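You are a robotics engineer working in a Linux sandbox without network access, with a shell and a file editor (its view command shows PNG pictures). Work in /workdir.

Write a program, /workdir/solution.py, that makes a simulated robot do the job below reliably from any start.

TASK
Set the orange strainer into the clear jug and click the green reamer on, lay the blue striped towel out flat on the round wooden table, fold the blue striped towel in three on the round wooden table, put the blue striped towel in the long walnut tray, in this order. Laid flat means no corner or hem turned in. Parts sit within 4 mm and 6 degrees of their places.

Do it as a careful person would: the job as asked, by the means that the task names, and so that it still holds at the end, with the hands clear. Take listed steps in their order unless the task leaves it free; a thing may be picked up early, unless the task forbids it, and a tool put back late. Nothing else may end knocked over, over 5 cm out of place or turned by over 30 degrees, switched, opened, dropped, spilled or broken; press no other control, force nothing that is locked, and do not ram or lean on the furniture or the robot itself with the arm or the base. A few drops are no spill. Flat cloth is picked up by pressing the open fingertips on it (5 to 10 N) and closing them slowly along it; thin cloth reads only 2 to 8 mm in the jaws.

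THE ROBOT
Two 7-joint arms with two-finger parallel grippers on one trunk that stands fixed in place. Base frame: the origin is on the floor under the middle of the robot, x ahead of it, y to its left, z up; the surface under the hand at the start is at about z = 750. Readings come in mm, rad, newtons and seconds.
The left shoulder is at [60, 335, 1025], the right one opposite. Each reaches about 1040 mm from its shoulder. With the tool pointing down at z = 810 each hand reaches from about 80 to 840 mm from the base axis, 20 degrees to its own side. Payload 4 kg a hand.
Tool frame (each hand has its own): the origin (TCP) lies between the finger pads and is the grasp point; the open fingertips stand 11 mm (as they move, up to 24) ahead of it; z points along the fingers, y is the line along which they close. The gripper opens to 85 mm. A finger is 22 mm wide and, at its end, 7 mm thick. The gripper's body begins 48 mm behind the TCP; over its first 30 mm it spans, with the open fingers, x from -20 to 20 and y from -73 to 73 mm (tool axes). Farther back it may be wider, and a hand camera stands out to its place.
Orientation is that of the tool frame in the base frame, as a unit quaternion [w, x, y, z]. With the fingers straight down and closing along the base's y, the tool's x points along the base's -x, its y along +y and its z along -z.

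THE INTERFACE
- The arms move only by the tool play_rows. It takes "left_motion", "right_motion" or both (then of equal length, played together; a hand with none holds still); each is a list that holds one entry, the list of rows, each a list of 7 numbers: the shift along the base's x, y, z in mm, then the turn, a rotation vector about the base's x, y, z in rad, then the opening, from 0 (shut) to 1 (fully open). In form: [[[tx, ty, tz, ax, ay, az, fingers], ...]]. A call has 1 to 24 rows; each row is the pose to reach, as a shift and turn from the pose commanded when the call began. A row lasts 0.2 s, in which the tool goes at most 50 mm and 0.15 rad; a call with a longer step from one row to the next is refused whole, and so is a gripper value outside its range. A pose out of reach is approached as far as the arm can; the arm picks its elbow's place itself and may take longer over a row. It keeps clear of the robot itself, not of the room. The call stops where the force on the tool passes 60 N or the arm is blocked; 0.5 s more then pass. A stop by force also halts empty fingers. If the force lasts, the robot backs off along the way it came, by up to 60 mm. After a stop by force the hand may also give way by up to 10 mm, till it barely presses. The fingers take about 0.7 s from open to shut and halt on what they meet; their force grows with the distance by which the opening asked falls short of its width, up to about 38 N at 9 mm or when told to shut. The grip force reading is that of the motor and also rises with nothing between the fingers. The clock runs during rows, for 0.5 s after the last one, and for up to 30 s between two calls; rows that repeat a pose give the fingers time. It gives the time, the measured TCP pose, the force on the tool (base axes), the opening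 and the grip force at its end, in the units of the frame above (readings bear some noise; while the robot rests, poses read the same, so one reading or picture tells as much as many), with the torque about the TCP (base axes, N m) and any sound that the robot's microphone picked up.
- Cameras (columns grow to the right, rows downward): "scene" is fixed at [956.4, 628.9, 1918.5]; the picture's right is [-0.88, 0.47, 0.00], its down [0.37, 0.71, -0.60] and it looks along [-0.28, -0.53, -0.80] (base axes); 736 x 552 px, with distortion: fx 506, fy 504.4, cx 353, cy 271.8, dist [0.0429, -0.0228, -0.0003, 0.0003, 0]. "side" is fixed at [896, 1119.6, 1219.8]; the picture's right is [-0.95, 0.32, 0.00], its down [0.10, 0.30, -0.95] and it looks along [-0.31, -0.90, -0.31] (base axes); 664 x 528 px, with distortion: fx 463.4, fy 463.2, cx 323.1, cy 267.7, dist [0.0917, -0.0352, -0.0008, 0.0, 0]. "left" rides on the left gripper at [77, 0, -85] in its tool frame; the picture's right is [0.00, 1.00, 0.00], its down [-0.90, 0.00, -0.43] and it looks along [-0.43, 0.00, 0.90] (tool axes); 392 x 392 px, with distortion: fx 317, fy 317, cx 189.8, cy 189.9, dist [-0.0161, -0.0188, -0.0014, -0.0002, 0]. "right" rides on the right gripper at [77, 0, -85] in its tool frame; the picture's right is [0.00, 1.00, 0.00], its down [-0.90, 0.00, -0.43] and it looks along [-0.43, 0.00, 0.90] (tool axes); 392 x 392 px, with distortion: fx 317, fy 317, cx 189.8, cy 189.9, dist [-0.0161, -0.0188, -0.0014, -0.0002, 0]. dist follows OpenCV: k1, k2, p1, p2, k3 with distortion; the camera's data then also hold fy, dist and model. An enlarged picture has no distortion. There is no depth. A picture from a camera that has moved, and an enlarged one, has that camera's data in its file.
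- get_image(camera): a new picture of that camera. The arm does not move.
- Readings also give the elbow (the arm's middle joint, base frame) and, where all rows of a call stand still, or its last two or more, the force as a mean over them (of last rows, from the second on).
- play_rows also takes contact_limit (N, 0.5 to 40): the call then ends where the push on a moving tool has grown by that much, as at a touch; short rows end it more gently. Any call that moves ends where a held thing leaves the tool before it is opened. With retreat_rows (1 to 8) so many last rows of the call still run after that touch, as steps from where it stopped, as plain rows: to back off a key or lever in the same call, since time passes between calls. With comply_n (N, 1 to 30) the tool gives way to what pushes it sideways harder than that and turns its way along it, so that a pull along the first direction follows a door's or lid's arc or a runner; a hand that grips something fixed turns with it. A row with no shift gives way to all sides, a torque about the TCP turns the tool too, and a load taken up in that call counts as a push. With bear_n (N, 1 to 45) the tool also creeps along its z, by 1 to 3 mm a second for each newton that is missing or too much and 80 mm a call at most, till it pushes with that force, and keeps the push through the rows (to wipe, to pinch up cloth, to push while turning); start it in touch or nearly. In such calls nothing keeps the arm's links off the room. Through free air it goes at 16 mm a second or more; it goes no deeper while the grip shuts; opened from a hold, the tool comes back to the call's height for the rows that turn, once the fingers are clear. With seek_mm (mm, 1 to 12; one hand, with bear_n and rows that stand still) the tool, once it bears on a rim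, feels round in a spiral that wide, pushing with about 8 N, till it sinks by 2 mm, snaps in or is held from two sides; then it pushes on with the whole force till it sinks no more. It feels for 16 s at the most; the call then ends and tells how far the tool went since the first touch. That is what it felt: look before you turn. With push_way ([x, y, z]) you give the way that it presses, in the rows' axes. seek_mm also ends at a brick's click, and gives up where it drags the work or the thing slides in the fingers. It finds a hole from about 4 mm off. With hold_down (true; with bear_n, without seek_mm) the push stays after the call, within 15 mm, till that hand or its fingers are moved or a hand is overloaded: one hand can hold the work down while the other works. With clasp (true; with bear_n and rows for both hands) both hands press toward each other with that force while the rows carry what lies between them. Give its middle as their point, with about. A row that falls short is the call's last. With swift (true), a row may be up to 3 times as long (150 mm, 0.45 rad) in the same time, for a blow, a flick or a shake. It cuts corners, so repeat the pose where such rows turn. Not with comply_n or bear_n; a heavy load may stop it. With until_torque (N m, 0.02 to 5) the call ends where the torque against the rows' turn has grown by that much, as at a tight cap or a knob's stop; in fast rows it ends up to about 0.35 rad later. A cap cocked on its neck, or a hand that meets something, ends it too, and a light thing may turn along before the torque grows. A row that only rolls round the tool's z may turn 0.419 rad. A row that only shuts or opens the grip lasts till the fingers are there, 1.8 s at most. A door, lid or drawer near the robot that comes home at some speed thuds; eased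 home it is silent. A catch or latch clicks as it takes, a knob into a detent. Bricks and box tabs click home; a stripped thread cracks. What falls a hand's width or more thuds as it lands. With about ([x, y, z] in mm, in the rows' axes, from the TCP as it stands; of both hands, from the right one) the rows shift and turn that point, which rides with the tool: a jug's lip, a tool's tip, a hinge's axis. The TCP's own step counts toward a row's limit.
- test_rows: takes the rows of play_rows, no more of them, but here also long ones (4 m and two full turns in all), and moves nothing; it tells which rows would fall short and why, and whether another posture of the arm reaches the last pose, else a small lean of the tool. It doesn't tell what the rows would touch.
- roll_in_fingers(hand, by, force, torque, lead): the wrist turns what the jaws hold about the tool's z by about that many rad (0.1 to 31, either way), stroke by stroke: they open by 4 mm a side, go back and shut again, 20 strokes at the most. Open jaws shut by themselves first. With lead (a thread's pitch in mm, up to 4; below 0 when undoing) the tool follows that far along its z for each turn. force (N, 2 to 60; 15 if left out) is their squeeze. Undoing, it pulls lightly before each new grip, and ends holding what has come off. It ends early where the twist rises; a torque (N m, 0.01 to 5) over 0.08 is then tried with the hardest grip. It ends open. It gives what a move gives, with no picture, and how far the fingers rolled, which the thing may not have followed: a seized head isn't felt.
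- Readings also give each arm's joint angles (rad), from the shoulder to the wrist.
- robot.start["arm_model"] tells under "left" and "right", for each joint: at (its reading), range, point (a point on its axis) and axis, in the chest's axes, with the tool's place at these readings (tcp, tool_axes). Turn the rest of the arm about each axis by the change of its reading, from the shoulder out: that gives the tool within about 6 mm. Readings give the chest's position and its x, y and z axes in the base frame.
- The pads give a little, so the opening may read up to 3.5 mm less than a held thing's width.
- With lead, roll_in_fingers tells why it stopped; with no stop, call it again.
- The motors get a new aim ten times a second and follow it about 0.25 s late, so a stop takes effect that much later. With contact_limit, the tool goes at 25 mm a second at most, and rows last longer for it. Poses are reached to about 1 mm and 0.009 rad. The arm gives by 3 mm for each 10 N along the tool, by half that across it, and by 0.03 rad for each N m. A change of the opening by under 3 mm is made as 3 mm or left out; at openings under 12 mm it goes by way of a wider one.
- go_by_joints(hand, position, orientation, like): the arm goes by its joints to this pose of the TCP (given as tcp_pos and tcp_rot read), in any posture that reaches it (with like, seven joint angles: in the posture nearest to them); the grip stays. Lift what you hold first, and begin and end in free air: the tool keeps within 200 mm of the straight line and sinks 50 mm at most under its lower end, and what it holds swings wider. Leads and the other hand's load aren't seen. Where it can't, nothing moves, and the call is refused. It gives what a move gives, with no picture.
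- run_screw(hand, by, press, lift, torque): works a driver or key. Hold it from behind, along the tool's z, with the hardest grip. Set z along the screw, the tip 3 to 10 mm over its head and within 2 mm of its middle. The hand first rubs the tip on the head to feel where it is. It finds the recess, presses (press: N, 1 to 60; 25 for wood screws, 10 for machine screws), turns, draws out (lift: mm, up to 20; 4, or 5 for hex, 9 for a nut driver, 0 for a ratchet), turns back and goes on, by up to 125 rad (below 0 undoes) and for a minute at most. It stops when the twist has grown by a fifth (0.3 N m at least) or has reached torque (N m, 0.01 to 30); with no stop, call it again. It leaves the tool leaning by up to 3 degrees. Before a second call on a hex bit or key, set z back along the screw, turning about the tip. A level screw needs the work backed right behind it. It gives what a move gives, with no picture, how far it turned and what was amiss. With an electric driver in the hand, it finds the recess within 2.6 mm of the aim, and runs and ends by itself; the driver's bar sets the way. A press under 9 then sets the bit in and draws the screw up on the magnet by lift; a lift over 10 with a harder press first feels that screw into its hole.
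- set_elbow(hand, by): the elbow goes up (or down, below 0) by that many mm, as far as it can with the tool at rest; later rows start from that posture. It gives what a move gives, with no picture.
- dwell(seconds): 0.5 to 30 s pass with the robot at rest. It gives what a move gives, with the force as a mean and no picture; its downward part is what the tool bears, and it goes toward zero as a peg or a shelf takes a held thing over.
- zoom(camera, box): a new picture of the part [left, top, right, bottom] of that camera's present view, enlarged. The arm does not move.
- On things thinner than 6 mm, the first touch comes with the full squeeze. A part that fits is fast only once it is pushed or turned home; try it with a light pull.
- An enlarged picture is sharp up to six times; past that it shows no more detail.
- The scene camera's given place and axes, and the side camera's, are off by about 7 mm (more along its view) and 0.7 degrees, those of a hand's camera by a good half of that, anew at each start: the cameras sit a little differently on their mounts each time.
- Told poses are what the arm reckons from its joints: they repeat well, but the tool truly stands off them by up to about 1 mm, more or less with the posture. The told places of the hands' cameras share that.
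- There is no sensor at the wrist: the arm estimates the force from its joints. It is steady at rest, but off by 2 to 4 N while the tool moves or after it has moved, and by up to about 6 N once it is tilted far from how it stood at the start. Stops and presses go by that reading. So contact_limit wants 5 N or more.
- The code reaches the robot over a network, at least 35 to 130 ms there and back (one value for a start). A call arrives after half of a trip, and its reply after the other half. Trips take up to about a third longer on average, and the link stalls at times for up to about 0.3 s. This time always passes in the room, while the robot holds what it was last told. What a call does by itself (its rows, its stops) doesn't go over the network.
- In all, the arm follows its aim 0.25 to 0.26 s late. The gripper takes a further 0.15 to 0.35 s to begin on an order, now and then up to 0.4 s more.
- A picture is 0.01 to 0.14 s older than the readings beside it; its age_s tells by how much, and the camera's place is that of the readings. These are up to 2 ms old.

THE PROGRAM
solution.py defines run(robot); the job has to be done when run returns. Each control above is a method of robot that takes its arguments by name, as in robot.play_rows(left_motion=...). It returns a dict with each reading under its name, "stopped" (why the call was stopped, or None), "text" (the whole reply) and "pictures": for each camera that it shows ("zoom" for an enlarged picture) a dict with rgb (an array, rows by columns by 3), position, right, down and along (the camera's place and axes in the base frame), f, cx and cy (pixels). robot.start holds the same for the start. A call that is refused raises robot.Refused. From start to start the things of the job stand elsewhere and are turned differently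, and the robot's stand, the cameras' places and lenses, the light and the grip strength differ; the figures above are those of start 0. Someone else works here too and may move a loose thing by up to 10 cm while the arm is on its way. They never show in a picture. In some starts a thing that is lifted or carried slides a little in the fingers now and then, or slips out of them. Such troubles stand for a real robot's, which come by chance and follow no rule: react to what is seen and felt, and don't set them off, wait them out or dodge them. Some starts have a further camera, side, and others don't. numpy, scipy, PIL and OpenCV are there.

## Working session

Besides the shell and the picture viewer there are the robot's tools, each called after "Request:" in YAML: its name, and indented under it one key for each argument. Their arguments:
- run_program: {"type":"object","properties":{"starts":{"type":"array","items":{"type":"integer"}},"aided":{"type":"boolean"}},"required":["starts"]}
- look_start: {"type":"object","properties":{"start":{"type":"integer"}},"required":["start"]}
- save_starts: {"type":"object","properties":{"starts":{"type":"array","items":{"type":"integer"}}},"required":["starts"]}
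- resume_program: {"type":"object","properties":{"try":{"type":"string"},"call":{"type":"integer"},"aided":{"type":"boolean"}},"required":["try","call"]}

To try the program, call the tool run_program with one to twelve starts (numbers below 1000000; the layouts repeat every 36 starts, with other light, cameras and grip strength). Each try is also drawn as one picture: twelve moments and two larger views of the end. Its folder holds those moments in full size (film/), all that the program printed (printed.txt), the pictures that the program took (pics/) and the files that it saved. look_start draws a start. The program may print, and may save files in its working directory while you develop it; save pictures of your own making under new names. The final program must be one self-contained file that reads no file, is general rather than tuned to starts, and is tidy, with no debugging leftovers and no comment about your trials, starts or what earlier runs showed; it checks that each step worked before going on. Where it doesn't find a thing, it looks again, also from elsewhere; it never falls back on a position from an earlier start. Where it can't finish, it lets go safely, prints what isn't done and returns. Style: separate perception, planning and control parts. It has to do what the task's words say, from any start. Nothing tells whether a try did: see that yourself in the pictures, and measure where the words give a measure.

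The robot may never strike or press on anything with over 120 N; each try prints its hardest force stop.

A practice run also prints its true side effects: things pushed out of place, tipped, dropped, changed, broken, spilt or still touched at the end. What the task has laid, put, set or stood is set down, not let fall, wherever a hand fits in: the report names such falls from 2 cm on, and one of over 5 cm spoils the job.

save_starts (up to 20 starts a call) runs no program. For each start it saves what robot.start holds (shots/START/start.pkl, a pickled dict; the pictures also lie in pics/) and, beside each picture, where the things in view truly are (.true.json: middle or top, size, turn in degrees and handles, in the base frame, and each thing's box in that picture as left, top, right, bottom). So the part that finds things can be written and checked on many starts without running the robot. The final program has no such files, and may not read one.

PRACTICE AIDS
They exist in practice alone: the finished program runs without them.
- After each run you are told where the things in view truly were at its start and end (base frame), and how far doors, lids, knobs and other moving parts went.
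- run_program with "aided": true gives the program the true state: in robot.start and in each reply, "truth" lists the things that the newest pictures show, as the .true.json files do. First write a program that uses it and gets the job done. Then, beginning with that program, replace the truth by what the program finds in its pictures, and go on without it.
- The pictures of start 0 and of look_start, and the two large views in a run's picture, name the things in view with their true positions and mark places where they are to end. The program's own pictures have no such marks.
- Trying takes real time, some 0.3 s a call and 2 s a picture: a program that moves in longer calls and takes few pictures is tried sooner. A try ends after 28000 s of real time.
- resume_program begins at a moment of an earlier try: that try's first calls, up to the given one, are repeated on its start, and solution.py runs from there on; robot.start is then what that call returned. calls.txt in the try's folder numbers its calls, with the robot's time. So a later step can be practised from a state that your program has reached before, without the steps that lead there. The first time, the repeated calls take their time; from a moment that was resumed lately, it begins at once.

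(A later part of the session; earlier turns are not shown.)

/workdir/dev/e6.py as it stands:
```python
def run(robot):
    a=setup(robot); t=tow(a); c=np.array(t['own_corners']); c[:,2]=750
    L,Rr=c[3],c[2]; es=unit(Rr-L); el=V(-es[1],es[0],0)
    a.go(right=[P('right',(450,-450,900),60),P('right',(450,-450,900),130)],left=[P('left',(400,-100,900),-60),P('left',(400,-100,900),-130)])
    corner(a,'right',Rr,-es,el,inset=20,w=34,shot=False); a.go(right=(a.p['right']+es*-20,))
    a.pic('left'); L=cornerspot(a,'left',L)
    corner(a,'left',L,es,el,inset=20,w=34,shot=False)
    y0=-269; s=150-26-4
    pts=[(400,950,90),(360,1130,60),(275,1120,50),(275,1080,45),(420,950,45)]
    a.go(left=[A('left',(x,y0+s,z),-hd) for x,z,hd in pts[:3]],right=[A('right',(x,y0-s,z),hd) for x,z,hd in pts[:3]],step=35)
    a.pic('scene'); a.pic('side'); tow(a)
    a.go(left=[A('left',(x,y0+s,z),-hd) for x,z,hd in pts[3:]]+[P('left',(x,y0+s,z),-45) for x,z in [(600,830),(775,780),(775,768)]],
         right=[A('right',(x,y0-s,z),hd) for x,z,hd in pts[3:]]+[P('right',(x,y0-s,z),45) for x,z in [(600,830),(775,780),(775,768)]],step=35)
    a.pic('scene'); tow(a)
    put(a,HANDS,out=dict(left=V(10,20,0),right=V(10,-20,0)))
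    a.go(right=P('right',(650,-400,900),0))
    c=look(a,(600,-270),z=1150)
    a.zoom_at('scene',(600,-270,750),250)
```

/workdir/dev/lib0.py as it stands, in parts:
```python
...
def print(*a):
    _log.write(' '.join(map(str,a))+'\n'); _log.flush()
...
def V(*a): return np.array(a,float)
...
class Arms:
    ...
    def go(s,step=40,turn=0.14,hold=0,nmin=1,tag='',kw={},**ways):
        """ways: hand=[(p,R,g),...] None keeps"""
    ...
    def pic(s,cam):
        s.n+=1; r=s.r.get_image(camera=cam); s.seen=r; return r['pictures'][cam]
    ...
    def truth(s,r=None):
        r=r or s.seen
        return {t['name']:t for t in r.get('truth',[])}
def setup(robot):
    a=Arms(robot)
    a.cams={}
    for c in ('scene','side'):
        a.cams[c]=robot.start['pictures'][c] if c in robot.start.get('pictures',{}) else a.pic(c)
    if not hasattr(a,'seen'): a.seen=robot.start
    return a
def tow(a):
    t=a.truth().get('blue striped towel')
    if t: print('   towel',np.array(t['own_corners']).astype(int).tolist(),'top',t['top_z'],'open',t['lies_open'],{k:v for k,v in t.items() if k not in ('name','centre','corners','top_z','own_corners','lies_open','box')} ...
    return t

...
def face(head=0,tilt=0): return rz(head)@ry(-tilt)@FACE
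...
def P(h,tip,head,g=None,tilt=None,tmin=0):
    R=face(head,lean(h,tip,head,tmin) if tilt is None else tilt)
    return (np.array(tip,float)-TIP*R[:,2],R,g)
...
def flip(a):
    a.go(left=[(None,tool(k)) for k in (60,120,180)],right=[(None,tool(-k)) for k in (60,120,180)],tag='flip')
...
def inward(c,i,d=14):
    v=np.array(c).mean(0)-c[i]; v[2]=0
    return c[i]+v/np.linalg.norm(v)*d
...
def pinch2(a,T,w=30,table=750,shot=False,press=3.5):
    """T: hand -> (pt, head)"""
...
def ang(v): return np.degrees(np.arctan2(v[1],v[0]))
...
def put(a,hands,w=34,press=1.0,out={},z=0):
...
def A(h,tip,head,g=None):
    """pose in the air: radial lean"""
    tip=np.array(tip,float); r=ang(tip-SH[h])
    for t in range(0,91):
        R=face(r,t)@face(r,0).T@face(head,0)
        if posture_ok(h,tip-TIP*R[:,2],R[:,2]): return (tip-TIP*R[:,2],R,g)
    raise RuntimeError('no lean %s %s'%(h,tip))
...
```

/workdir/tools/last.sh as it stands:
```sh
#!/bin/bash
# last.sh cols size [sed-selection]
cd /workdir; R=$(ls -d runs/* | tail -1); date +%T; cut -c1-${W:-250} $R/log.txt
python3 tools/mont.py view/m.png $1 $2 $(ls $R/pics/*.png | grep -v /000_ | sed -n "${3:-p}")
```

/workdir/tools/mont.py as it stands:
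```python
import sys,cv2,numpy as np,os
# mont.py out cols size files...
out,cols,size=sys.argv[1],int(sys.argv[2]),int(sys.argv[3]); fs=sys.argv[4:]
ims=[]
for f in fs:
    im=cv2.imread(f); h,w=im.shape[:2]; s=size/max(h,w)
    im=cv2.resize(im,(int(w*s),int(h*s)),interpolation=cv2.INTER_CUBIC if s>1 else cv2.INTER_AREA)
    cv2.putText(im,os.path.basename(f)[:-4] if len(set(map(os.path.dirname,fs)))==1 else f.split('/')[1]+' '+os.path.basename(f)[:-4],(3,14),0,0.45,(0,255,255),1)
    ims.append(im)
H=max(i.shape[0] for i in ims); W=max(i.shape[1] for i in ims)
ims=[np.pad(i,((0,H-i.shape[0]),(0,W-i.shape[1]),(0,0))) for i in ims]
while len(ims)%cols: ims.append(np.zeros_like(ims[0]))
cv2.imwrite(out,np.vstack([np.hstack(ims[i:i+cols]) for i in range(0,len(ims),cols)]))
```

View /workdir/view/m.png

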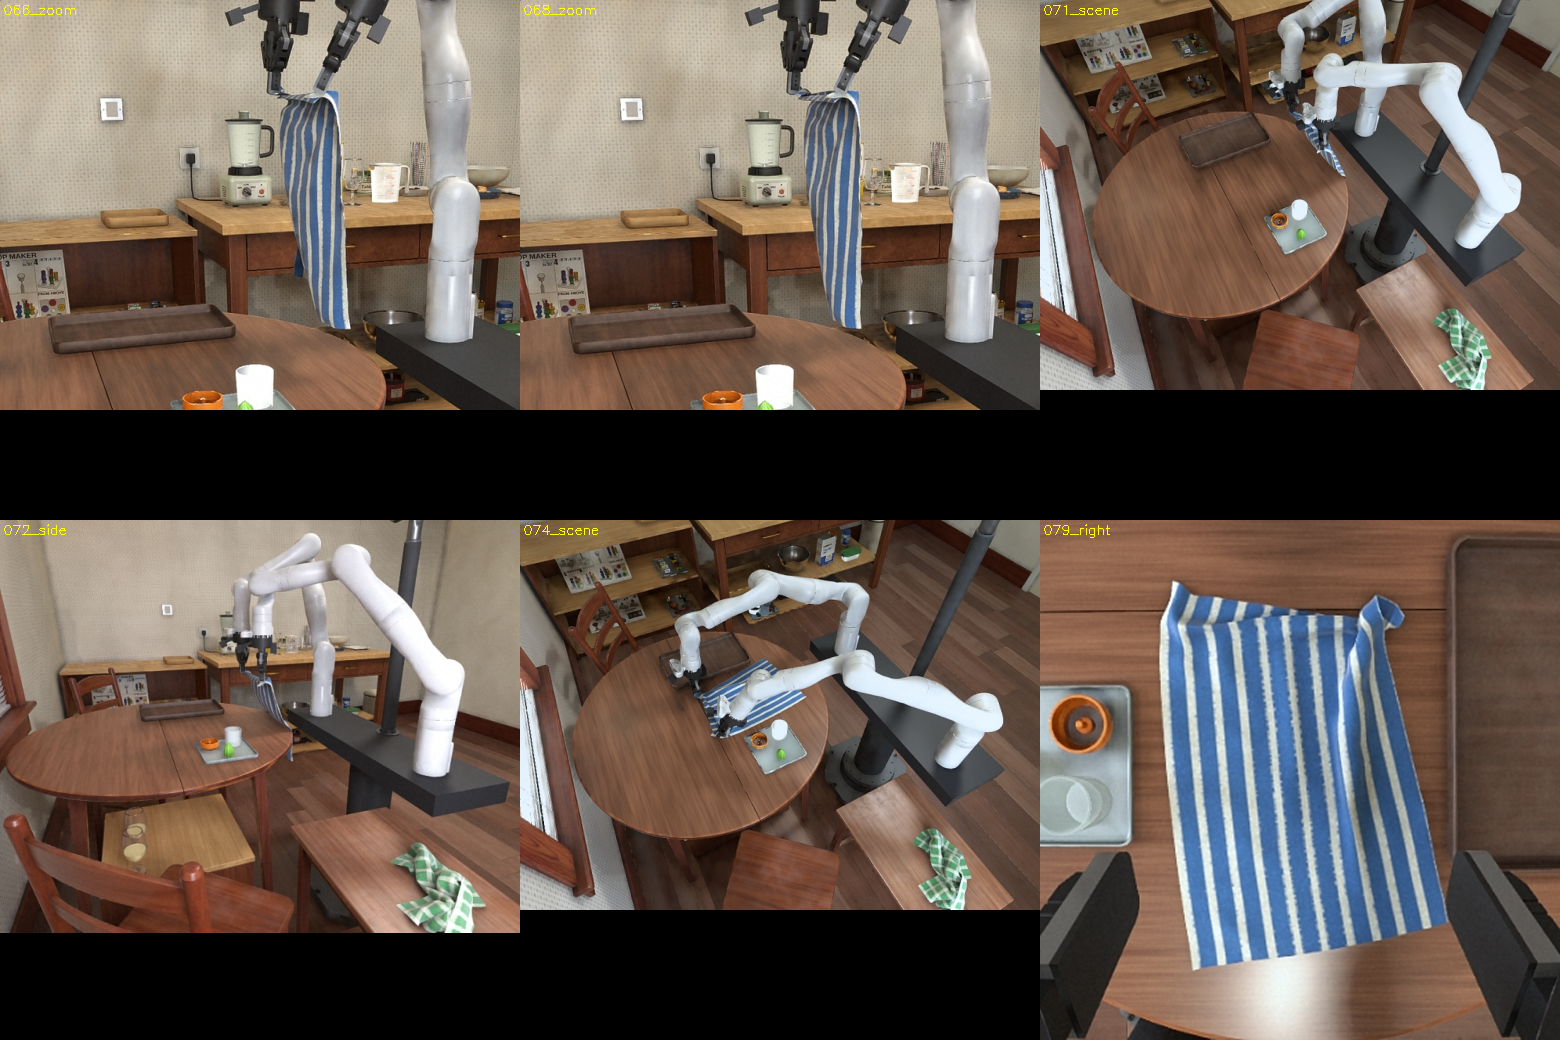

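```bash
cd /workdir; sed -i 's/inset=20,w=34/inset=29,w=36/g; s/s=150-26-4/s=150-33-3/' dev/e6.py; cat dev/lib0.py dev/e6.py > solution.py
```

```text
(no output)
```

Request:
resume_program:
  try: "015_start0"
  call: 61
  aided: true

```text
start 0: the program ran to its end; ended at 145 s after 25 calls; force stops 0; side effects: none; picture: runs/018_start0/film.png
truly, at the start (base frame, mm): press jug middle [566.0, -41.0, 784.0], turned -90.0 degrees; press strainer middle [651.0, -41.0, 767.0], turned -90.0 degrees; reamer middle [606.0, 44.0, 776.0], turned -90.0 degrees; blue striped towel middle [536.0, -268.0, 770.0], its own corners [[426.0, -225.0, 756.0], [435.0, -333.0, 753.0], [564.0, -295.0, 780.0], [633.0, -205.0, 751.0]], 24% lying open; round wooden table top [783.0, -281.0, 750.0], turned -90.0 degrees; long walnut tray inside top [671.0, -556.0, 755.0], turned -90.0 degrees; press tray middle [606.0, -1.0, 756.0], turned -90.0 degrees
truly, at the end (base frame, mm): press jug middle [566.0, -41.0, 784.0], turned -90.0 degrees; press strainer middle [651.0, -41.0, 767.0], turned -90.0 degrees; reamer middle [606.0, 44.0, 776.0], turned -90.0 degrees; blue striped towel middle [561.0, -164.0, 758.0], its own corners [[495.0, -78.0, 753.0], [425.0, -184.0, 751.0], [612.0, -130.0, 751.0], [768.0, -154.0, 769.0]], 57% lying open; round wooden table top [783.0, -281.0, 750.0], turned -90.0 degrees; long walnut tray inside top [671.0, -556.0, 755.0], turned -90.0 degrees; press tray middle [606.0, -1.0, 756.0], turned -90.0 degrees
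```

```bash
cd /workdir; tools/last.sh 3 520 '4,$p'
```

```text
14:42:00
   towel [[814, -137, 756], [767, -394, 772], [425, -449, 751], [372, -156, 753]] top 778.0 open 0.85 {}
  3  110.2  | r [ 449.6 -449.6  923.8] F[ 0.9  1.2 -1.7] w85.1 g0 | l [400.1 -99.7 923.7] F[-0.7  0.5  0.4] w29.6 g0
   tilt right 0
  4  111.9 above | r [ 441.8 -424.5  780.2] F[ 0.4 -1.3  0.1] w36.0 g0
  5  113.1 press | r [ 441.8 -424.8  774. ] F[-2.3 -0.1 12.1] w36.0 g1
  6  115.5 close | r [ 442.6 -425.5  775.2] F[-0.7 -0.9 10. ] w1.3 g38
  7  116.6 lift | r [ 441.3 -425.1  794.8] F[-0.2  0.7 -2.7] w1.3 g37
  8  117.3  | r [ 438.  -404.9  794.7] F[ 0.9 -0.3 -1.1] w1.3 g38
   tilt left 0
 10  120.1 above | l [ 388.  -185.3  781.9] F[-0.5 -3.2  0.8] w34.7 g0
 11  121.2 press | l [ 388.8 -185.9  774.1] F[-0.7 -0.9  7.1] w34.7 g1
 12  123.4 close | l [ 388.9 -186.2  775.2] F[-0.4 -0.2  7.9] w2.9 g8
 13  124.4 lift | l [ 388.4 -184.8  795.5] F[-1.  -1.8 -1.8] w2.9 g6
 14  128.0  | l [ 329.5 -153.1 1150.9] F[-1.4 -2.1  0.1] w2.9 g6 | r [ 330.5 -382.6 1150.3] F[ 0.   0.3 -0.7] w0.0 g30 stopped in row 15 (right hand): the held thing left the tool; the commanded pose is now the measured one
   towel [[390, -82, 751], [393, -209, 751], [419, -140, 898], [323, -157, 1115]] top 1138.0 open 0.2 {}
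 17  134.0  | l [ 766.  -146.5  788.7] F[-1.7  0.5 -0.8] w2.9 g7 | r [ 773.3 -384.9  792.3] F[-0.2 -0.2 -1.5] w0.0 g30
   towel [[494, -78, 753], [425, -184, 751], [612, -130, 751], [767, -165, 765]] top 791.0 open 0.56 {}
 19  135.0 put | l [ 766.5 -147.1  778.8] F[-2.6 -0.5  3.5] w2.9 g6 | r [ 773.4 -385.   774.6] F[-0.2 -0.2  0.9] w0.0 g30
 20  137.6 open | l [ 775.4 -126.1  776. ] F[-1.2 -1.2  2.1] w33.6 g0 | r [ 783.1 -404.6  774.1] F[-1.1  1.1 -1.5] w33.9 g0
 21  138.7 up | l [ 775.2 -126.1  843.5] F[-1.7  1.2  0.9] w33.6 g0 | r [ 783.1 -404.9  843.7] F[ 1.4 -0.8 -1.9] w33.9 g0
 22  140.7  | r [ 649.8 -399.6  923.7] F[-0.4 -0.5 -1.1] w33.9 g0
 23  145.0 look | r [ 565.9 -270.4 1125.6] F[-0.6 -0.6 -2.5] w84.8 g0 | l [ 382.   249.5 1022.7] F[-0.9 -1.8  0. ] w33.6 g0
   towel [[495, -78, 753], [425, -184, 751], [612, -130, 751], [768, -154, 769]] top 785.0 open 0.57 {}
```

View /workdir/view/m.png

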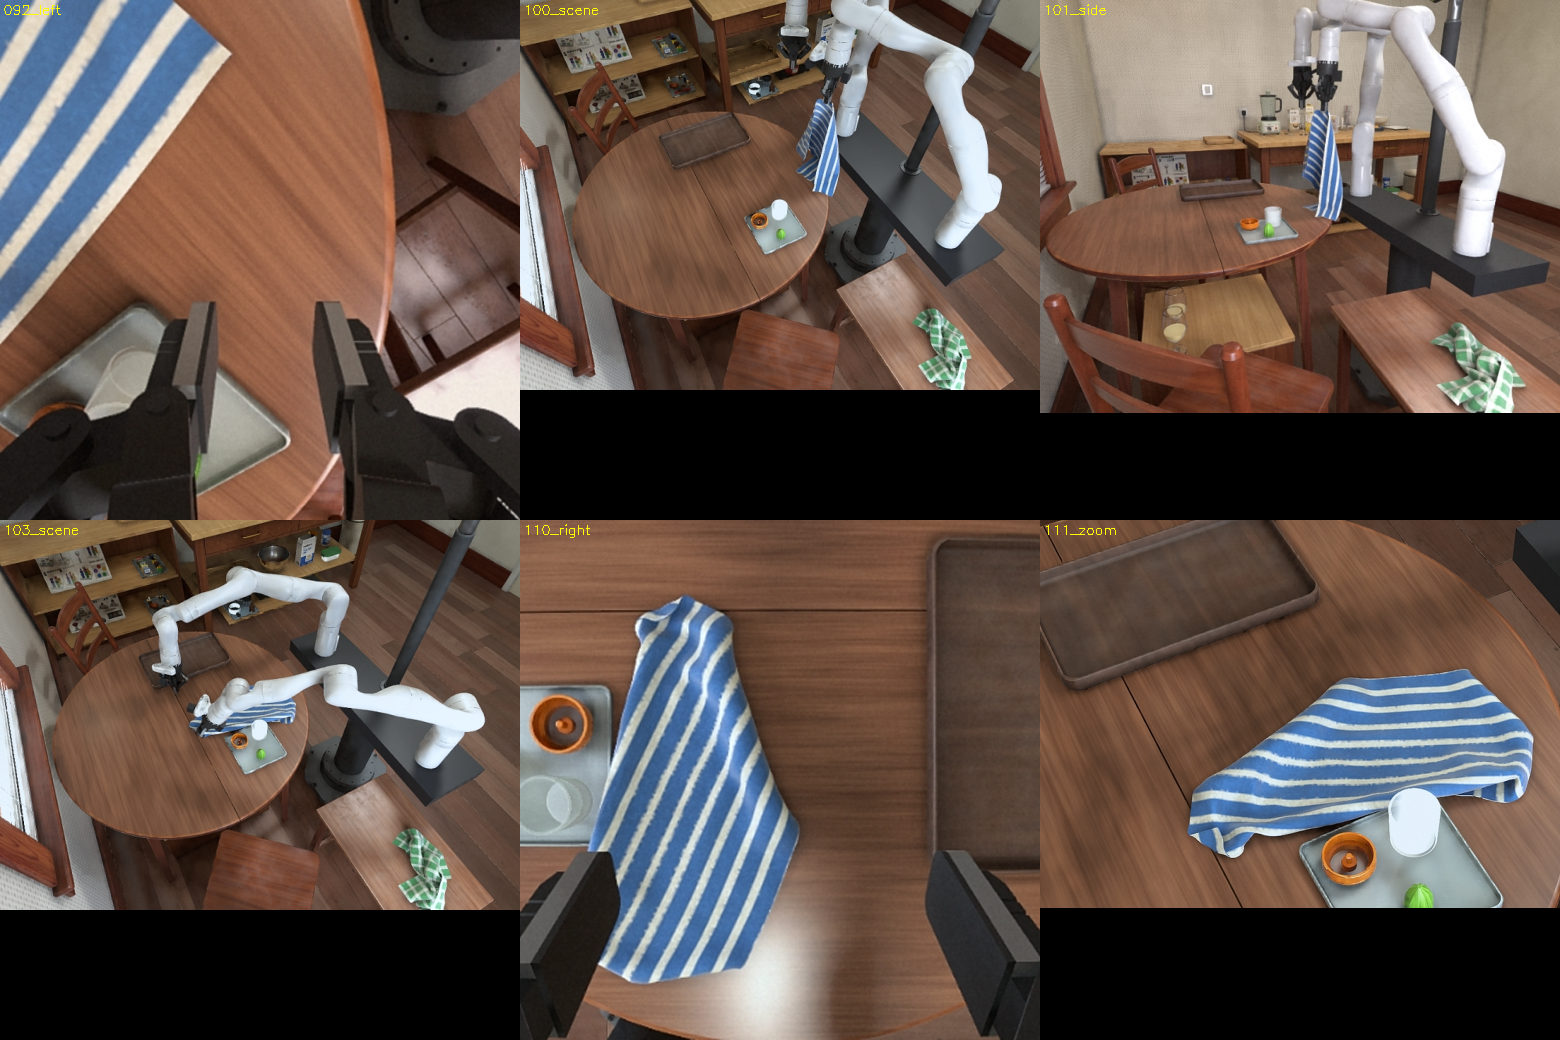

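```bash
cd /workdir; for r in runs/0*; do echo $r $(ls $r/pics/*.png | grep -E 'left|right|zoom' | grep -v /000_ | xargs -n1 basename | sed 's/.png//' | tr '\n' ' '); done; ls dev
```

```text
runs/003_start0 002_right 003_zoom 005_right 006_zoom 009_right 010_zoom 011_zoom 012_zoom 014_right 015_zoom
runs/004_start0 003_right 004_zoom 007_right 008_zoom 010_right 011_zoom 015_right 017_right 018_zoom 020_right 021_zoom 024_right 025_zoom 027_right 028_zoom 032_right 033_zoom
runs/005_start0 002_right 004_right 008_right 010_right 012_right 013_zoom 017_right 021_right 022_zoom 024_right 025_zoom 028_right 029_zoom 031_right 032_zoom 036_right 037_zoom
runs/006_start0 020_right 023_right 025_zoom 027_right 028_zoom 030_right 031_zoom 034_right 035_zoom 038_right 039_zoom
runs/007_start0 002_right 003_zoom 004_zoom 005_zoom 006_zoom 013_right 014_zoom 016_right 017_zoom
runs/008_start0 018_zoom 022_left 028_left
runs/009_start0 038_zoom 040_zoom 042_zoom 045_zoom 047_zoom 049_zoom 051_zoom 054_zoom 056_left 057_right
runs/010_start0 005_right 010_right 017_left 020_left
runs/011_start0 041_right 045_right 049_right 055_left 060_left
runs/012_start0 043_right 051_right 055_right 061_right 066_right 072_right 076_right 082_right 087_right
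runs/013_start0 044_right 061_zoom 063_zoom 065_zoom 076_right
runs/014_start0 044_right 051_right 055_right 060_right 063_right 068_right 072_right 076_right 080_right 085_right 088_right 093_right 097_right 101_right 105_right 109_right 113_right 118_right 121_right 126_right 129_right 134_right 138_right 142_right 145_right
runs/015_start0 044_right 064_zoom 066_zoom 068_zoom 079_right
runs/016_start0 081_right 089_right 098_left
runs/017_start0 082_right
runs/018_start0 082_right 092_left 110_right 111_zoom
e1.py
e2.py
e3.py
e4.py
e5.py
e6.py
lib0.py
```

```bash
cd /workdir; python3 tools/mont.py view/m.png 5 390 $(ls runs/014_start0/pics/*right.png | sed -n '2,21p'); cut -c1-170 runs/014_start0/log.txt | grep -E 'close|lift|towel|---|try' | head -70; cat dev/e5.py
```

```text
   towel [[608, -374, 751], [392, -524, 772], [574, -141, 751], [376, -8, 754]] top 774.0 open 0.56 {}
0 35 20 30 3.5 F [-1.7  0.   7. ] [-0.3  1.8  5.2] z 0.6 close 5.5s w 3.2 1.9 g 7.6 corner [ 574. -141.  751.] [ 574. -134.  774.]
-45 35 20 30 3.5 F [-0.7 -0.7  7.7] [-1.3 -0.8  9.3] z 0.3 close 1.4s w 1.9 1.9 g 37.6 corner [ 581. -143.  751.] [ 575. -154.  788.]
-75 35 20 30 3.5 F [-2.1 -0.8  8.4] [-2.1 -1.5  9.1] z 0.5 close 1.3s w 1.9 1.9 g 37.9 corner [ 588. -140.  757.] [ 567. -139.  781.]
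-75 35 28 36 3.5 F [-1.4 -0.1  8.8] [-1.7 -1.2  9.4] z 0.5 close 1.9s w 1.9 1.9 g 38.0 corner [ 589. -134.  751.] [ 572. -147.  783.]
-75 35 14 36 3.5 F [-1.5 -0.3  7.8] [-2.9 -0.3  7.5] z -0.1 close 1.4s w 1.9 1.9 g 38.0 corner [ 588. -138.  758.] [ 583. -152.  789.]
-75 48 20 36 3.5 F [-6.4 -5.5 32.8] [-3.6 -0.5  8.9] z 13.3 close 1.3s w 0.0 0.0 g 27.4 corner [ 597. -135.  758.] [ 602. -132.  755.]
-75 48 30 44 3.5 F [ 0.1 -1.1  8.1] [-3.  -1.5 11. ] z 0.8 close 1.7s w 1.9 1.9 g 37.8 corner [ 607. -128.  751.] [ 577. -131.  789.]
-45 48 24 40 3.5 F [-0.2 -1.2  7.4] [-1.8 -2.   8.2] z 0.0 close 1.6s w 1.9 1.9 g 35.3 corner [ 599. -124.  751.] [ 596. -137.  780.]
0 48 20 30 3.5 F [-2.2 -0.7  4.9] [-2.3 -0.1  6.6] z 0.3 close 5.6s w 3.2 2.4 g 14.6 corner [ 605. -124.  751.] [ 594. -125.  781.]
-90 0 20 30 3.5 F [-1.8  0.2  7.4] [-1.7 -0.8  7.6] z 1.1 close 1.3s w 0.0 0.0 g 30.5 corner [ 614. -121.  751.] [ 618. -116.  751.]
-45 0 20 30 3.5 F [-2.3 -2.3  8.1] [-0.8 -1.7  8.8] z 1.4 close 5.6s w 2.4 1.9 g 7.5 corner [ 628. -114.  751.] [ 620. -106.  785.]
-75 35 20 30 1.5 F [ 1.6  0.  13.8] [-0.8 -0.9 18.9] z 9.2 close 1.4s w 0.0 0.0 g 30.5 corner [ 638. -100.  752.] [ 645. -110.  751.]
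def run(robot):
    a=setup(robot); t=tow(a); c=np.array(t['own_corners'])
    pinch2(a,dict(right=(inward(c,1,16),-20)))
    a.go(left=P('left',(600,-200,900),-45))
    pinch2(a,dict(left=(spot(c,0,-35),-35)))
    D=np.linalg.norm((tip(a,'left')-tip(a,'right'))[:2]); print('D',D)
    y0=-269; s=D/2-2
    lines(a,dict(left=[(540,-260,950),(420,y0+s,1230)],right=[(400,-430,950),(420,y0-s,1230)]),dict(left=[-30,-20],right=[-10,0]),4,step=35)
    a.pic('scene'); a.pic('side'); tow(a)
    for k in range(3):
        s+=3
        lines(a,dict(left=[(420,y0+s,1230)],right=[(420,y0-s,1230)]),dict(left=[-20],right=[0]),1,hold=2); a.zoom('side',[150,50,450,290]); tow(a)
        if a.force('right')[1]-a.force('left')[1]>5: break
    pts=[(280,1230),(280,1100),(420,950),(600,830),(775,770)]
    lines(a,dict(left=[(x,y0+s,z) for x,z in pts[:3]],right=[(x,y0-s,z) for x,z in pts[:3]]),dict(left=[-25]*3,right=[0]*3),2,step=30)
    a.pic('scene'); a.pic('side'); tow(a)
    lines(a,dict(left=[(x,y0+s,z) for x,z in pts[3:]]+[(782,y0+s,759)],right=[(x,y0-s,z) for x,z in pts[3:]]+[(782,y0-s,754)]),dict(left=[-25]*3,right=[0]*3),2,step=25)
    a.pic('scene'); tow(a)
    release(a,HANDS,up=100)
    c=look(a,(600,-270),z=1150)
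```

View /workdir/view/m.png

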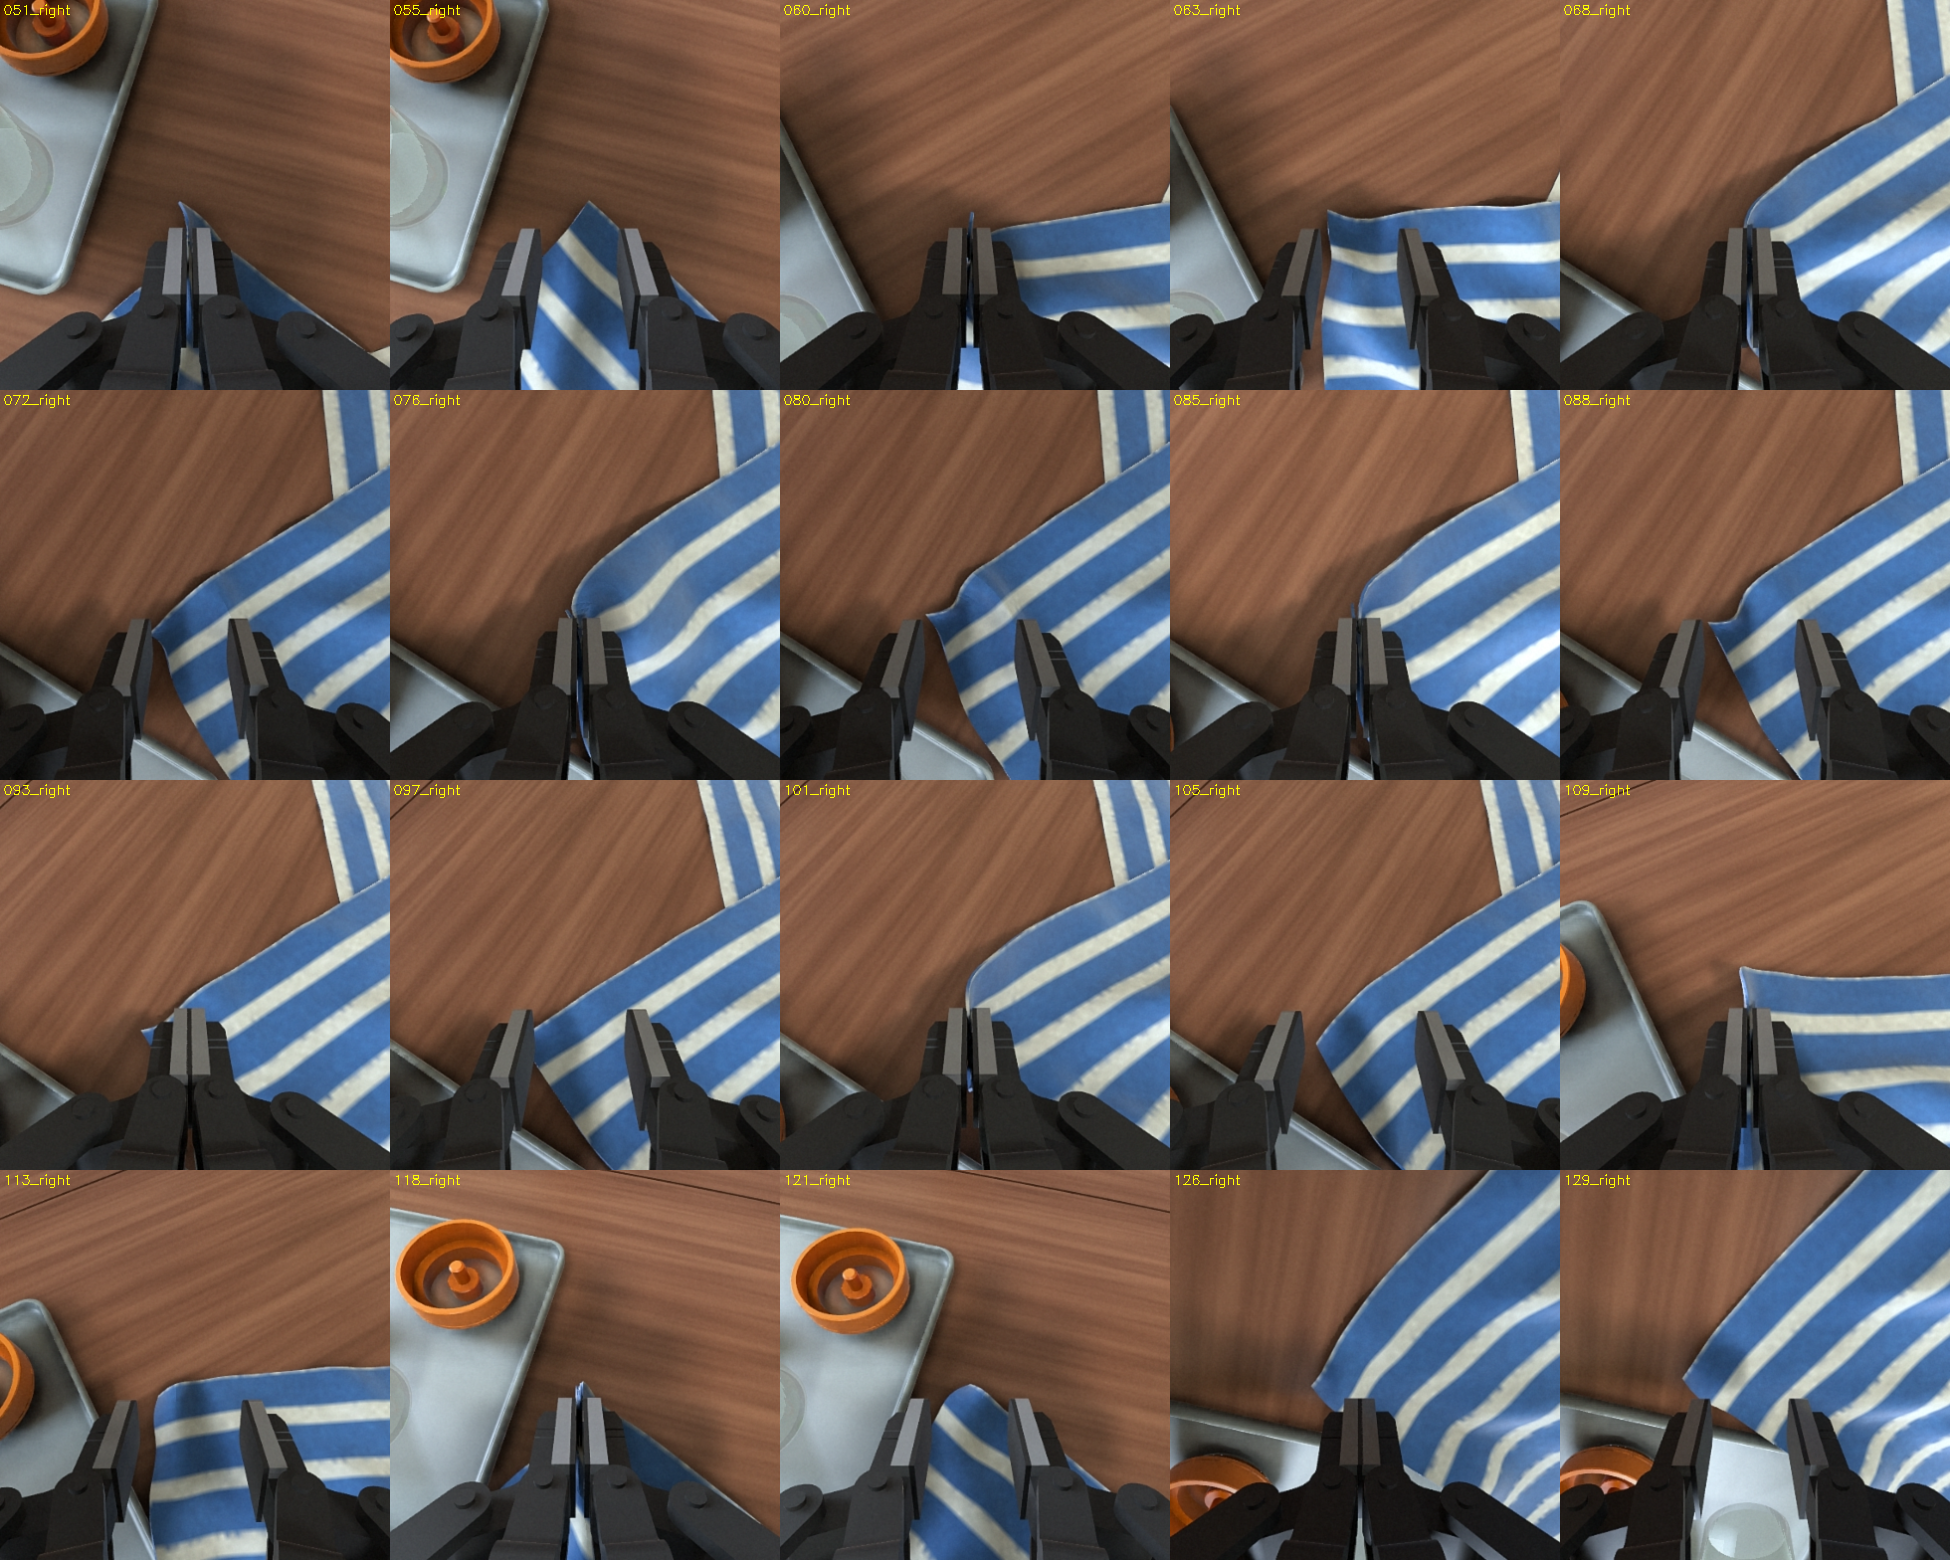

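```bash
cd /workdir; python3 - <<'E'
import json,pickle,glob,numpy as np
for s in range(36):
    t={x['name']:x for x in json.load(open(f'shots/{s}/pics/000_scene.true.json'))['things']}
    st=pickle.load(open(f'shots/{s}/start.pkl','rb'))
    T=np.array(t['round wooden table']['top'])
    L=np.array([60,335]);R=np.array([60,-335])
    fl=T[:2]+[10,162]; fr=T[:2]+[10,-138]; sn=T[:2]+[-132,240]; rm=T[:2]+[-177,325]
    n=np.linalg.norm
    print(s,T[:2],t['round wooden table']['yaw'],'farL %.0f farR %.0f | strainer L %.0f R %.0f reamer L %.0f R %.0f'%(n(fl-L),n(fr-R),n(sn-L),n(sn-R),n(rm-L),n(rm-R)),list(st['pictures']),np.round(st['pictures']['scene']['position']))
E
```

```text
0 [ 783. -281.] -90.0 farL 862 farR 738 | strainer L 700 R 660 reamer L 619 R 665 ['scene', 'right', 'left', 'side'] [ 956.  629. 1918.]
1 [ 733. -181.] -90.0 farL 769 farR 683 | strainer L 607 R 669 reamer L 532 R 690 ['scene', 'right', 'left', 'side'] [ 1162. -1128.  2012.]
2 [ 833. -281.] -90.0 farL 905 farR 787 | strainer L 743 R 705 reamer L 663 R 706 ['scene', 'right', 'left', 'side'] [  802. -1252.  1557.]
3 [ 833. -331.] -90.0 farL 931 farR 794 | strainer L 770 R 686 reamer L 687 R 681 ['scene', 'right', 'left', 'side'] [1050.  820. 1671.]
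4 [ 883. -231.] -90.0 farL 926 farR 834 | strainer L 764 R 772 reamer L 689 R 775 ['scene', 'right', 'left', 'side'] [ 644. -976. 1830.]
5 [ 833. -331.] -90.0 farL 931 farR 794 | strainer L 770 R 686 reamer L 687 R 681 ['scene', 'right', 'left', 'side'] [ 1054. -1766.  2163.]
6 [ 833. -181.] -90.0 farL 859 farR 783 | strainer L 698 R 752 reamer L 626 R 765 ['scene', 'right', 'left', 'side'] [ 1099. -1392.  1759.]
7 [ 783. -231.] -90.0 farL 837 farR 734 | strainer L 675 R 684 reamer L 597 R 694 ['scene', 'right', 'left', 'side'] [  536. -1178.  1584.]
8 [ 833. -281.] -90.0 farL 905 farR 787 | strainer L 743 R 705 reamer L 663 R 706 ['scene', 'right', 'left', 'side'] [  891. -1473.  1857.]
9 [ 833. -331.] -90.0 farL 931 farR 794 | strainer L 770 R 686 reamer L 687 R 681 ['scene', 'right', 'left', 'side'] [1055.  861. 2138.]
10 [ 833. -281.] -90.0 farL 905 farR 787 | strainer L 743 R 705 reamer L 663 R 706 ['scene', 'right', 'left', 'side'] [ 1134. -1152.  1603.]
11 [ 833. -281.] -90.0 farL 905 farR 787 | strainer L 743 R 705 reamer L 663 R 706 ['scene', 'right', 'left', 'side'] [  898. -1075.  1778.]
12 [ 833. -381.] -90.0 farL 959 farR 804 | strainer L 798 R 670 reamer L 713 R 658 ['scene', 'right', 'left', 'side'] [1134.  719. 1704.]
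13 [ 883. -231.] -90.0 farL 926 farR 834 | strainer L 764 R 772 reamer L 689 R 775 ['scene', 'right', 'left', 'side'] [1201.  818. 1744.]
14 [ 883. -231.] -90.0 farL 926 farR 834 | strainer L 764 R 772 reamer L 689 R 775 ['scene', 'right', 'left', 'side'] [1062.  758. 1867.]
15 [ 833. -281.] -90.0 farL 905 farR 787 | strainer L 743 R 705 reamer L 663 R 706 ['scene', 'right', 'left', 'side'] [ 855. 1014. 1517.]
16 [ 833. -381.] -90.0 farL 959 farR 804 | strainer L 798 R 670 reamer L 713 R 658 ['scene', 'right', 'left', 'side'] [ 972.  496. 1948.]
17 [ 833. -281.] -90.0 farL 905 farR 787 | strainer L 743 R 705 reamer L 663 R 706 ['scene', 'right', 'left', 'side'] [  305. -1174.  1548.]
18 [ 833. -331.] -90.0 farL 931 farR 794 | strainer L 770 R 686 reamer L 687 R 681 ['scene', 'right', 'left', 'side'] [  959. -1033.  1852.]
19 [ 783. -281.] -90.0 farL 862 farR 738 | strainer L 700 R 660 reamer L 619 R 665 ['scene', 'right', 'left', 'side'] [ 873.  626. 1943.]
20 [ 833. -231.] -90.0 farL 881 farR 784 | strainer L 719 R 727 reamer L 643 R 734 ['scene', 'right', 'left', 'side'] [  482. -1126.  1635.]
21 [ 833. -231.] -90.0 farL 881 farR 784 | strainer L 719 R 727 reamer L 643 R 734 ['scene', 'right', 'left', 'side'] [1270.  644. 1838.]
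22 [ 833. -331.] -90.0 farL 931 farR 794 | strainer L 770 R 686 reamer L 687 R 681 ['scene', 'right', 'left', 'side'] [1140.  612. 1847.]
23 [ 833. -281.] -90.0 farL 905 farR 787 | strainer L 743 R 705 reamer L 663 R 706 ['scene', 'right', 'left', 'side'] [ 730.  811. 1803.]
24 [ 883. -181.] -90.0 farL 905 farR 833 | strainer L 744 R 795 reamer L 674 R 804 ['scene', 'right', 'left', 'side'] [ 1037. -1088.  1614.]
25 [ 833. -281.] -90.0 farL 905 farR 787 | strainer L 743 R 705 reamer L 663 R 706 ['scene', 'right', 'left', 'side'] [ 525.  819. 1769.]
26 [ 833. -281.] -90.0 farL 905 farR 787 | strainer L 743 R 705 reamer L 663 R 706 ['scene', 'right', 'left', 'side'] [  915. -1240.  1555.]
27 [ 883. -231.] -90.0 farL 926 farR 834 | strainer L 764 R 772 reamer L 689 R 775 ['scene', 'right', 'left', 'side'] [1098. 1032. 1507.]
28 [ 833. -231.] -90.0 farL 881 farR 784 | strainer L 719 R 727 reamer L 643 R 734 ['scene', 'right', 'left', 'side'] [ 968.  663. 1946.]
29 [ 733. -231.] -90.0 farL 794 farR 684 | strainer L 632 R 641 reamer L 551 R 656 ['scene', 'right', 'left', 'side'] [1148.  883. 1615.]
30 [ 833. -281.] -90.0 farL 905 farR 787 | strainer L 743 R 705 reamer L 663 R 706 ['scene', 'right', 'left', 'side'] [1105.  955. 2089.]
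31 [ 833. -281.] -90.0 farL 905 farR 787 | strainer L 743 R 705 reamer L 663 R 706 ['scene', 'right', 'left', 'side'] [1070.  622. 1914.]
32 [ 783. -281.] -90.0 farL 862 farR 738 | strainer L 700 R 660 reamer L 619 R 665 ['scene', 'right', 'left', 'side'] [ 1135. -1241.  2037.]
33 [ 833. -281.] -90.0 farL 905 farR 787 | strainer L 743 R 705 reamer L 663 R 706 ['scene', 'right', 'left', 'side'] [ 769.  998. 1552.]
34 [ 833. -331.] -90.0 farL 931 farR 794 | strainer L 770 R 686 reamer L 687 R 681 ['scene', 'right', 'left', 'side'] [1194.  875. 2082.]
35 [ 833. -381.] -90.0 farL 959 farR 804 | strainer L 798 R 670 reamer L 713 R 658 ['scene', 'right', 'left', 'side'] [1134.  650. 1769.]
```

```bash
cd /workdir; cat > dev/e7.py <<'E'
def view(a,h,target,dist,head,tilt):
    R=face(head,tilt); axis=R@V(-0.43,0,0.903)
    return (np.array(target,float)-axis*dist-R@V(77,0,-85),R,1)
def run(robot):
    t0=time.time()
    a=setup(robot); T=a.truth(); C=np.array(T['round wooden table']['top']); c=np.array(T['blue striped towel']['own_corners'])
    flip(a)
    tgt=C+V(-177,270,0)
    for h,hd in (('left',-35),('right',45)):
        o='left' if h=='right' else 'right'
        for k,(d,dh,tl) in enumerate([(400,0,25),(300,-50,25),(300,50,25),(240,0,40)]):
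            w={h:view(a,h,tgt,d,hd+dh,tl)}
            if k==0: w[o]=A(o,(400,450 if o=='left' else -500,1050),0)
            try: a.go(**w,tag='view')
            except RuntimeError: pass
            a.pic(h)
    a.go(right=view(a,'right',C+V(-240,10,0),400,0,25)); a.pic('right')
    d=inward(c,1,20); hd=ang(c[1]-d); hd=(hd+90)%180-90
    print('head',hd)
    pinch2(a,dict(right=(d,hd)),w=30)
    y=C[1]+10; x=C[0]
    a.go(right=[A('right',p,0) for p in [(x-330,y,950),(x-420,y,1250),(x-530,y,1250),(x-530,y,1100)]],step=40)
    a.pic('scene'); tow(a)
    a.go(right=[A('right',(x-360,y,950),0)]+[P('right',p,0) for p in [(x-180,y,830),(x+60,y,775)]],step=40)
    put(a,['right'],w=30)
    a.go(right=view(a,'right',C+V(-200,10,0),500,0,25)); a.pic('right'); tow(a)
    print('real',time.time()-t0)
E
cat dev/lib0.py dev/e7.py > solution.py
```

```text
(no output)
```

Request:
run_program:
  starts: [1,12,24,7,2,13]
  aided: true

```text
start 1: the program ran to its end; ended at 60 s after 31 calls; force stops 0; side effects: none; picture: runs/019_start1/film.png
truly, at the start (base frame, mm): press jug middle [516.0, 59.0, 784.0], turned -90.0 degrees; press strainer middle [601.0, 59.0, 767.0], turned -90.0 degrees; reamer middle [556.0, 144.0, 776.0], turned -90.0 degrees; blue striped towel middle [486.0, -168.0, 770.0], its own corners [[376.0, -125.0, 756.0], [385.0, -233.0, 753.0], [514.0, -195.0, 780.0], [583.0, -105.0, 751.0]], 24% lying open; round wooden table top [733.0, -181.0, 750.0], turned -90.0 degrees; long walnut tray inside top [621.0, -456.0, 755.0], turned -90.0 degrees; press tray middle [556.0, 99.0, 756.0], turned -90.0 degrees; long walnut tray middle [621.0, -456.0, 762.0], turned -90.0 degrees
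truly, at the end (base frame, mm): press jug middle [516.0, 59.0, 784.0], turned -90.0 degrees; press strainer middle [601.0, 59.0, 767.0], turned -90.0 degrees; reamer middle [556.0, 144.0, 776.0], turned -90.0 degrees; blue striped towel middle [647.0, -156.0, 758.0], its own corners [[593.0, -166.0, 770.0], [767.0, -177.0, 752.0], [479.0, -219.0, 766.0], [456.0, -177.0, 756.0]], 35% lying open; round wooden table top [733.0, -181.0, 750.0], turned -90.0 degrees; long walnut tray inside top [621.0, -456.0, 755.0], turned -90.0 degrees

start 12: the program ran to its end; ended at 55 s after 31 calls; force stops 0; side effects: none; picture: runs/019_start12/film.png
truly, at the start (base frame, mm): press jug middle [616.0, -141.0, 784.0], turned -90.0 degrees; press strainer middle [701.0, -141.0, 767.0], turned -90.0 degrees; reamer middle [656.0, -56.0, 776.0], turned -90.0 degrees; blue striped towel middle [586.0, -368.0, 770.0], its own corners [[476.0, -325.0, 756.0], [485.0, -433.0, 753.0], [614.0, -395.0, 780.0], [683.0, -305.0, 751.0]], 24% lying open; round wooden table top [833.0, -381.0, 750.0], turned -90.0 degrees; long walnut tray inside top [721.0, -656.0, 755.0], turned -90.0 degrees; press tray middle [656.0, -101.0, 756.0], turned -90.0 degrees
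truly, at the end (base frame, mm): press jug middle [616.0, -141.0, 784.0], turned -90.0 degrees; press strainer middle [701.0, -141.0, 767.0], turned -90.0 degrees; reamer middle [656.0, -56.0, 776.0], turned -90.0 degrees; blue striped towel middle [730.0, -364.0, 757.0], its own corners [[713.0, -401.0, 751.0], [869.0, -401.0, 770.0], [583.0, -376.0, 751.0], [487.0, -377.0, 751.0]], 46% lying open; round wooden table top [833.0, -381.0, 750.0], turned -90.0 degrees; long walnut tray inside top [721.0, -656.0, 755.0], turned -90.0 degrees

start 24: the program ran to its end; ended at 58 s after 31 calls; force stops 0; side effects: none; picture: runs/019_start24/film.png
truly, at the start (base frame, mm): press jug middle [666.0, 59.0, 784.0], turned -90.0 degrees; press strainer middle [751.0, 59.0, 767.0], turned -90.0 degrees; reamer middle [706.0, 144.0, 776.0], turned -90.0 degrees; blue striped towel middle [636.0, -168.0, 770.0], its own corners [[526.0, -125.0, 756.0], [535.0, -233.0, 753.0], [664.0, -195.0, 780.0], [733.0, -105.0, 751.0]], 24% lying open; round wooden table top [883.0, -181.0, 750.0], turned -90.0 degrees; long walnut tray inside top [771.0, -456.0, 755.0], turned -90.0 degrees; press tray middle [706.0, 99.0, 756.0], turned -90.0 degrees
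truly, at the end (base frame, mm): press jug middle [672.0, 89.0, 784.0], turned -88.0 degrees; press strainer middle [751.0, 59.0, 767.0], turned -90.0 degrees; reamer middle [706.0, 144.0, 776.0], turned -90.0 degrees; blue striped towel middle [770.0, -175.0, 759.0], its own corners [[744.0, -219.0, 752.0], [898.0, -230.0, 775.0], [614.0, -204.0, 751.0], [533.0, -140.0, 751.0]], 38% lying open; round wooden table top [883.0, -181.0, 750.0], turned -90.0 degrees; long walnut tray inside top [771.0, -456.0, 755.0], turned -90.0 degrees

start 7: the program ran to its end; ended at 58 s after 31 calls; force stops 0; side effects: none; picture: runs/019_start7/film.png
truly, at the start (base frame, mm): press jug middle [566.0, 9.0, 784.0], turned -90.0 degrees; press strainer middle [651.0, 9.0, 767.0], turned -90.0 degrees; reamer middle [606.0, 94.0, 776.0], turned -90.0 degrees; blue striped towel middle [536.0, -218.0, 770.0], its own corners [[426.0, -175.0, 756.0], [435.0, -283.0, 753.0], [564.0, -245.0, 780.0], [633.0, -155.0, 751.0]], 24% lying open; round wooden table top [783.0, -231.0, 750.0], turned -90.0 degrees; long walnut tray inside top [671.0, -506.0, 755.0], turned -90.0 degrees; press tray middle [606.0, 49.0, 756.0], turned -90.0 degrees
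truly, at the end (base frame, mm): press jug middle [566.0, 9.0, 784.0], turned -90.0 degrees; press strainer middle [651.0, 9.0, 767.0], turned -90.0 degrees; reamer middle [606.0, 94.0, 776.0], turned -90.0 degrees; blue striped towel middle [690.0, -212.0, 756.0], its own corners [[649.0, -259.0, 769.0], [824.0, -189.0, 753.0], [533.0, -290.0, 757.0], [462.0, -213.0, 755.0]], 49% lying open; round wooden table top [783.0, -231.0, 750.0], turned -90.0 degrees; long walnut tray inside top [671.0, -506.0, 755.0], turned -90.0 degrees

start 2: the program ran to its end; ended at 59 s after 31 calls; force stops 0; side effects: none; picture: runs/019_start2/film.png
truly, at the start (base frame, mm): press jug middle [616.0, -41.0, 784.0], turned -90.0 degrees; press strainer middle [701.0, -41.0, 767.0], turned -90.0 degrees; reamer middle [656.0, 44.0, 776.0], turned -90.0 degrees; blue striped towel middle [586.0, -268.0, 770.0], its own corners [[476.0, -225.0, 756.0], [485.0, -333.0, 753.0], [614.0, -295.0, 780.0], [683.0, -205.0, 751.0]], 24% lying open; round wooden table top [833.0, -281.0, 750.0], turned -90.0 degrees; long walnut tray inside top [721.0, -556.0, 755.0], turned -90.0 degrees; press tray middle [656.0, -1.0, 756.0], turned -90.0 degrees
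truly, at the end (base frame, mm): press jug middle [616.0, -41.0, 784.0], turned -90.0 degrees; press strainer middle [701.0, -41.0, 767.0], turned -90.0 degrees; reamer middle [656.0, 44.0, 776.0], turned -90.0 degrees; blue striped towel middle [752.0, -260.0, 762.0], its own corners [[698.0, -249.0, 763.0], [872.0, -286.0, 752.0], [601.0, -320.0, 751.0], [596.0, -233.0, 754.0]], 28% lying open; round wooden table top [833.0, -281.0, 750.0], turned -90.0 degrees; long walnut tray inside top [721.0, -556.0, 755.0], turned -90.0 degrees

start 13: the program ran to its end; ended at 59 s after 31 calls; force stops 0; side effects: none; picture: runs/019_start13/film.png
truly, at the start (base frame, mm): press jug middle [666.0, 9.0, 784.0], turned -90.0 degrees; press strainer middle [751.0, 9.0, 767.0], turned -90.0 degrees; reamer middle [706.0, 94.0, 776.0], turned -90.0 degrees; blue striped towel middle [636.0, -218.0, 770.0], its own corners [[526.0, -175.0, 756.0], [535.0, -283.0, 753.0], [664.0, -245.0, 780.0], [733.0, -155.0, 751.0]], 24% lying open; round wooden table top [883.0, -231.0, 750.0], turned -90.0 degrees; long walnut tray inside top [771.0, -506.0, 755.0], turned -90.0 degrees
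truly, at the end (base frame, mm): press jug middle [678.0, 37.0, 784.0], turned -89.0 degrees; press strainer middle [751.0, 9.0, 767.0], turned -90.0 degrees; reamer middle [706.0, 94.0, 776.0], turned -90.0 degrees; blue striped towel middle [797.0, -208.0, 758.0], its own corners [[757.0, -237.0, 761.0], [944.0, -238.0, 753.0], [635.0, -275.0, 757.0], [575.0, -147.0, 758.0]], 39% lying open; round wooden table top [883.0, -231.0, 750.0], turned -90.0 degrees; long walnut tray inside top [771.0, -506.0, 755.0], turned -90.0 degrees
```

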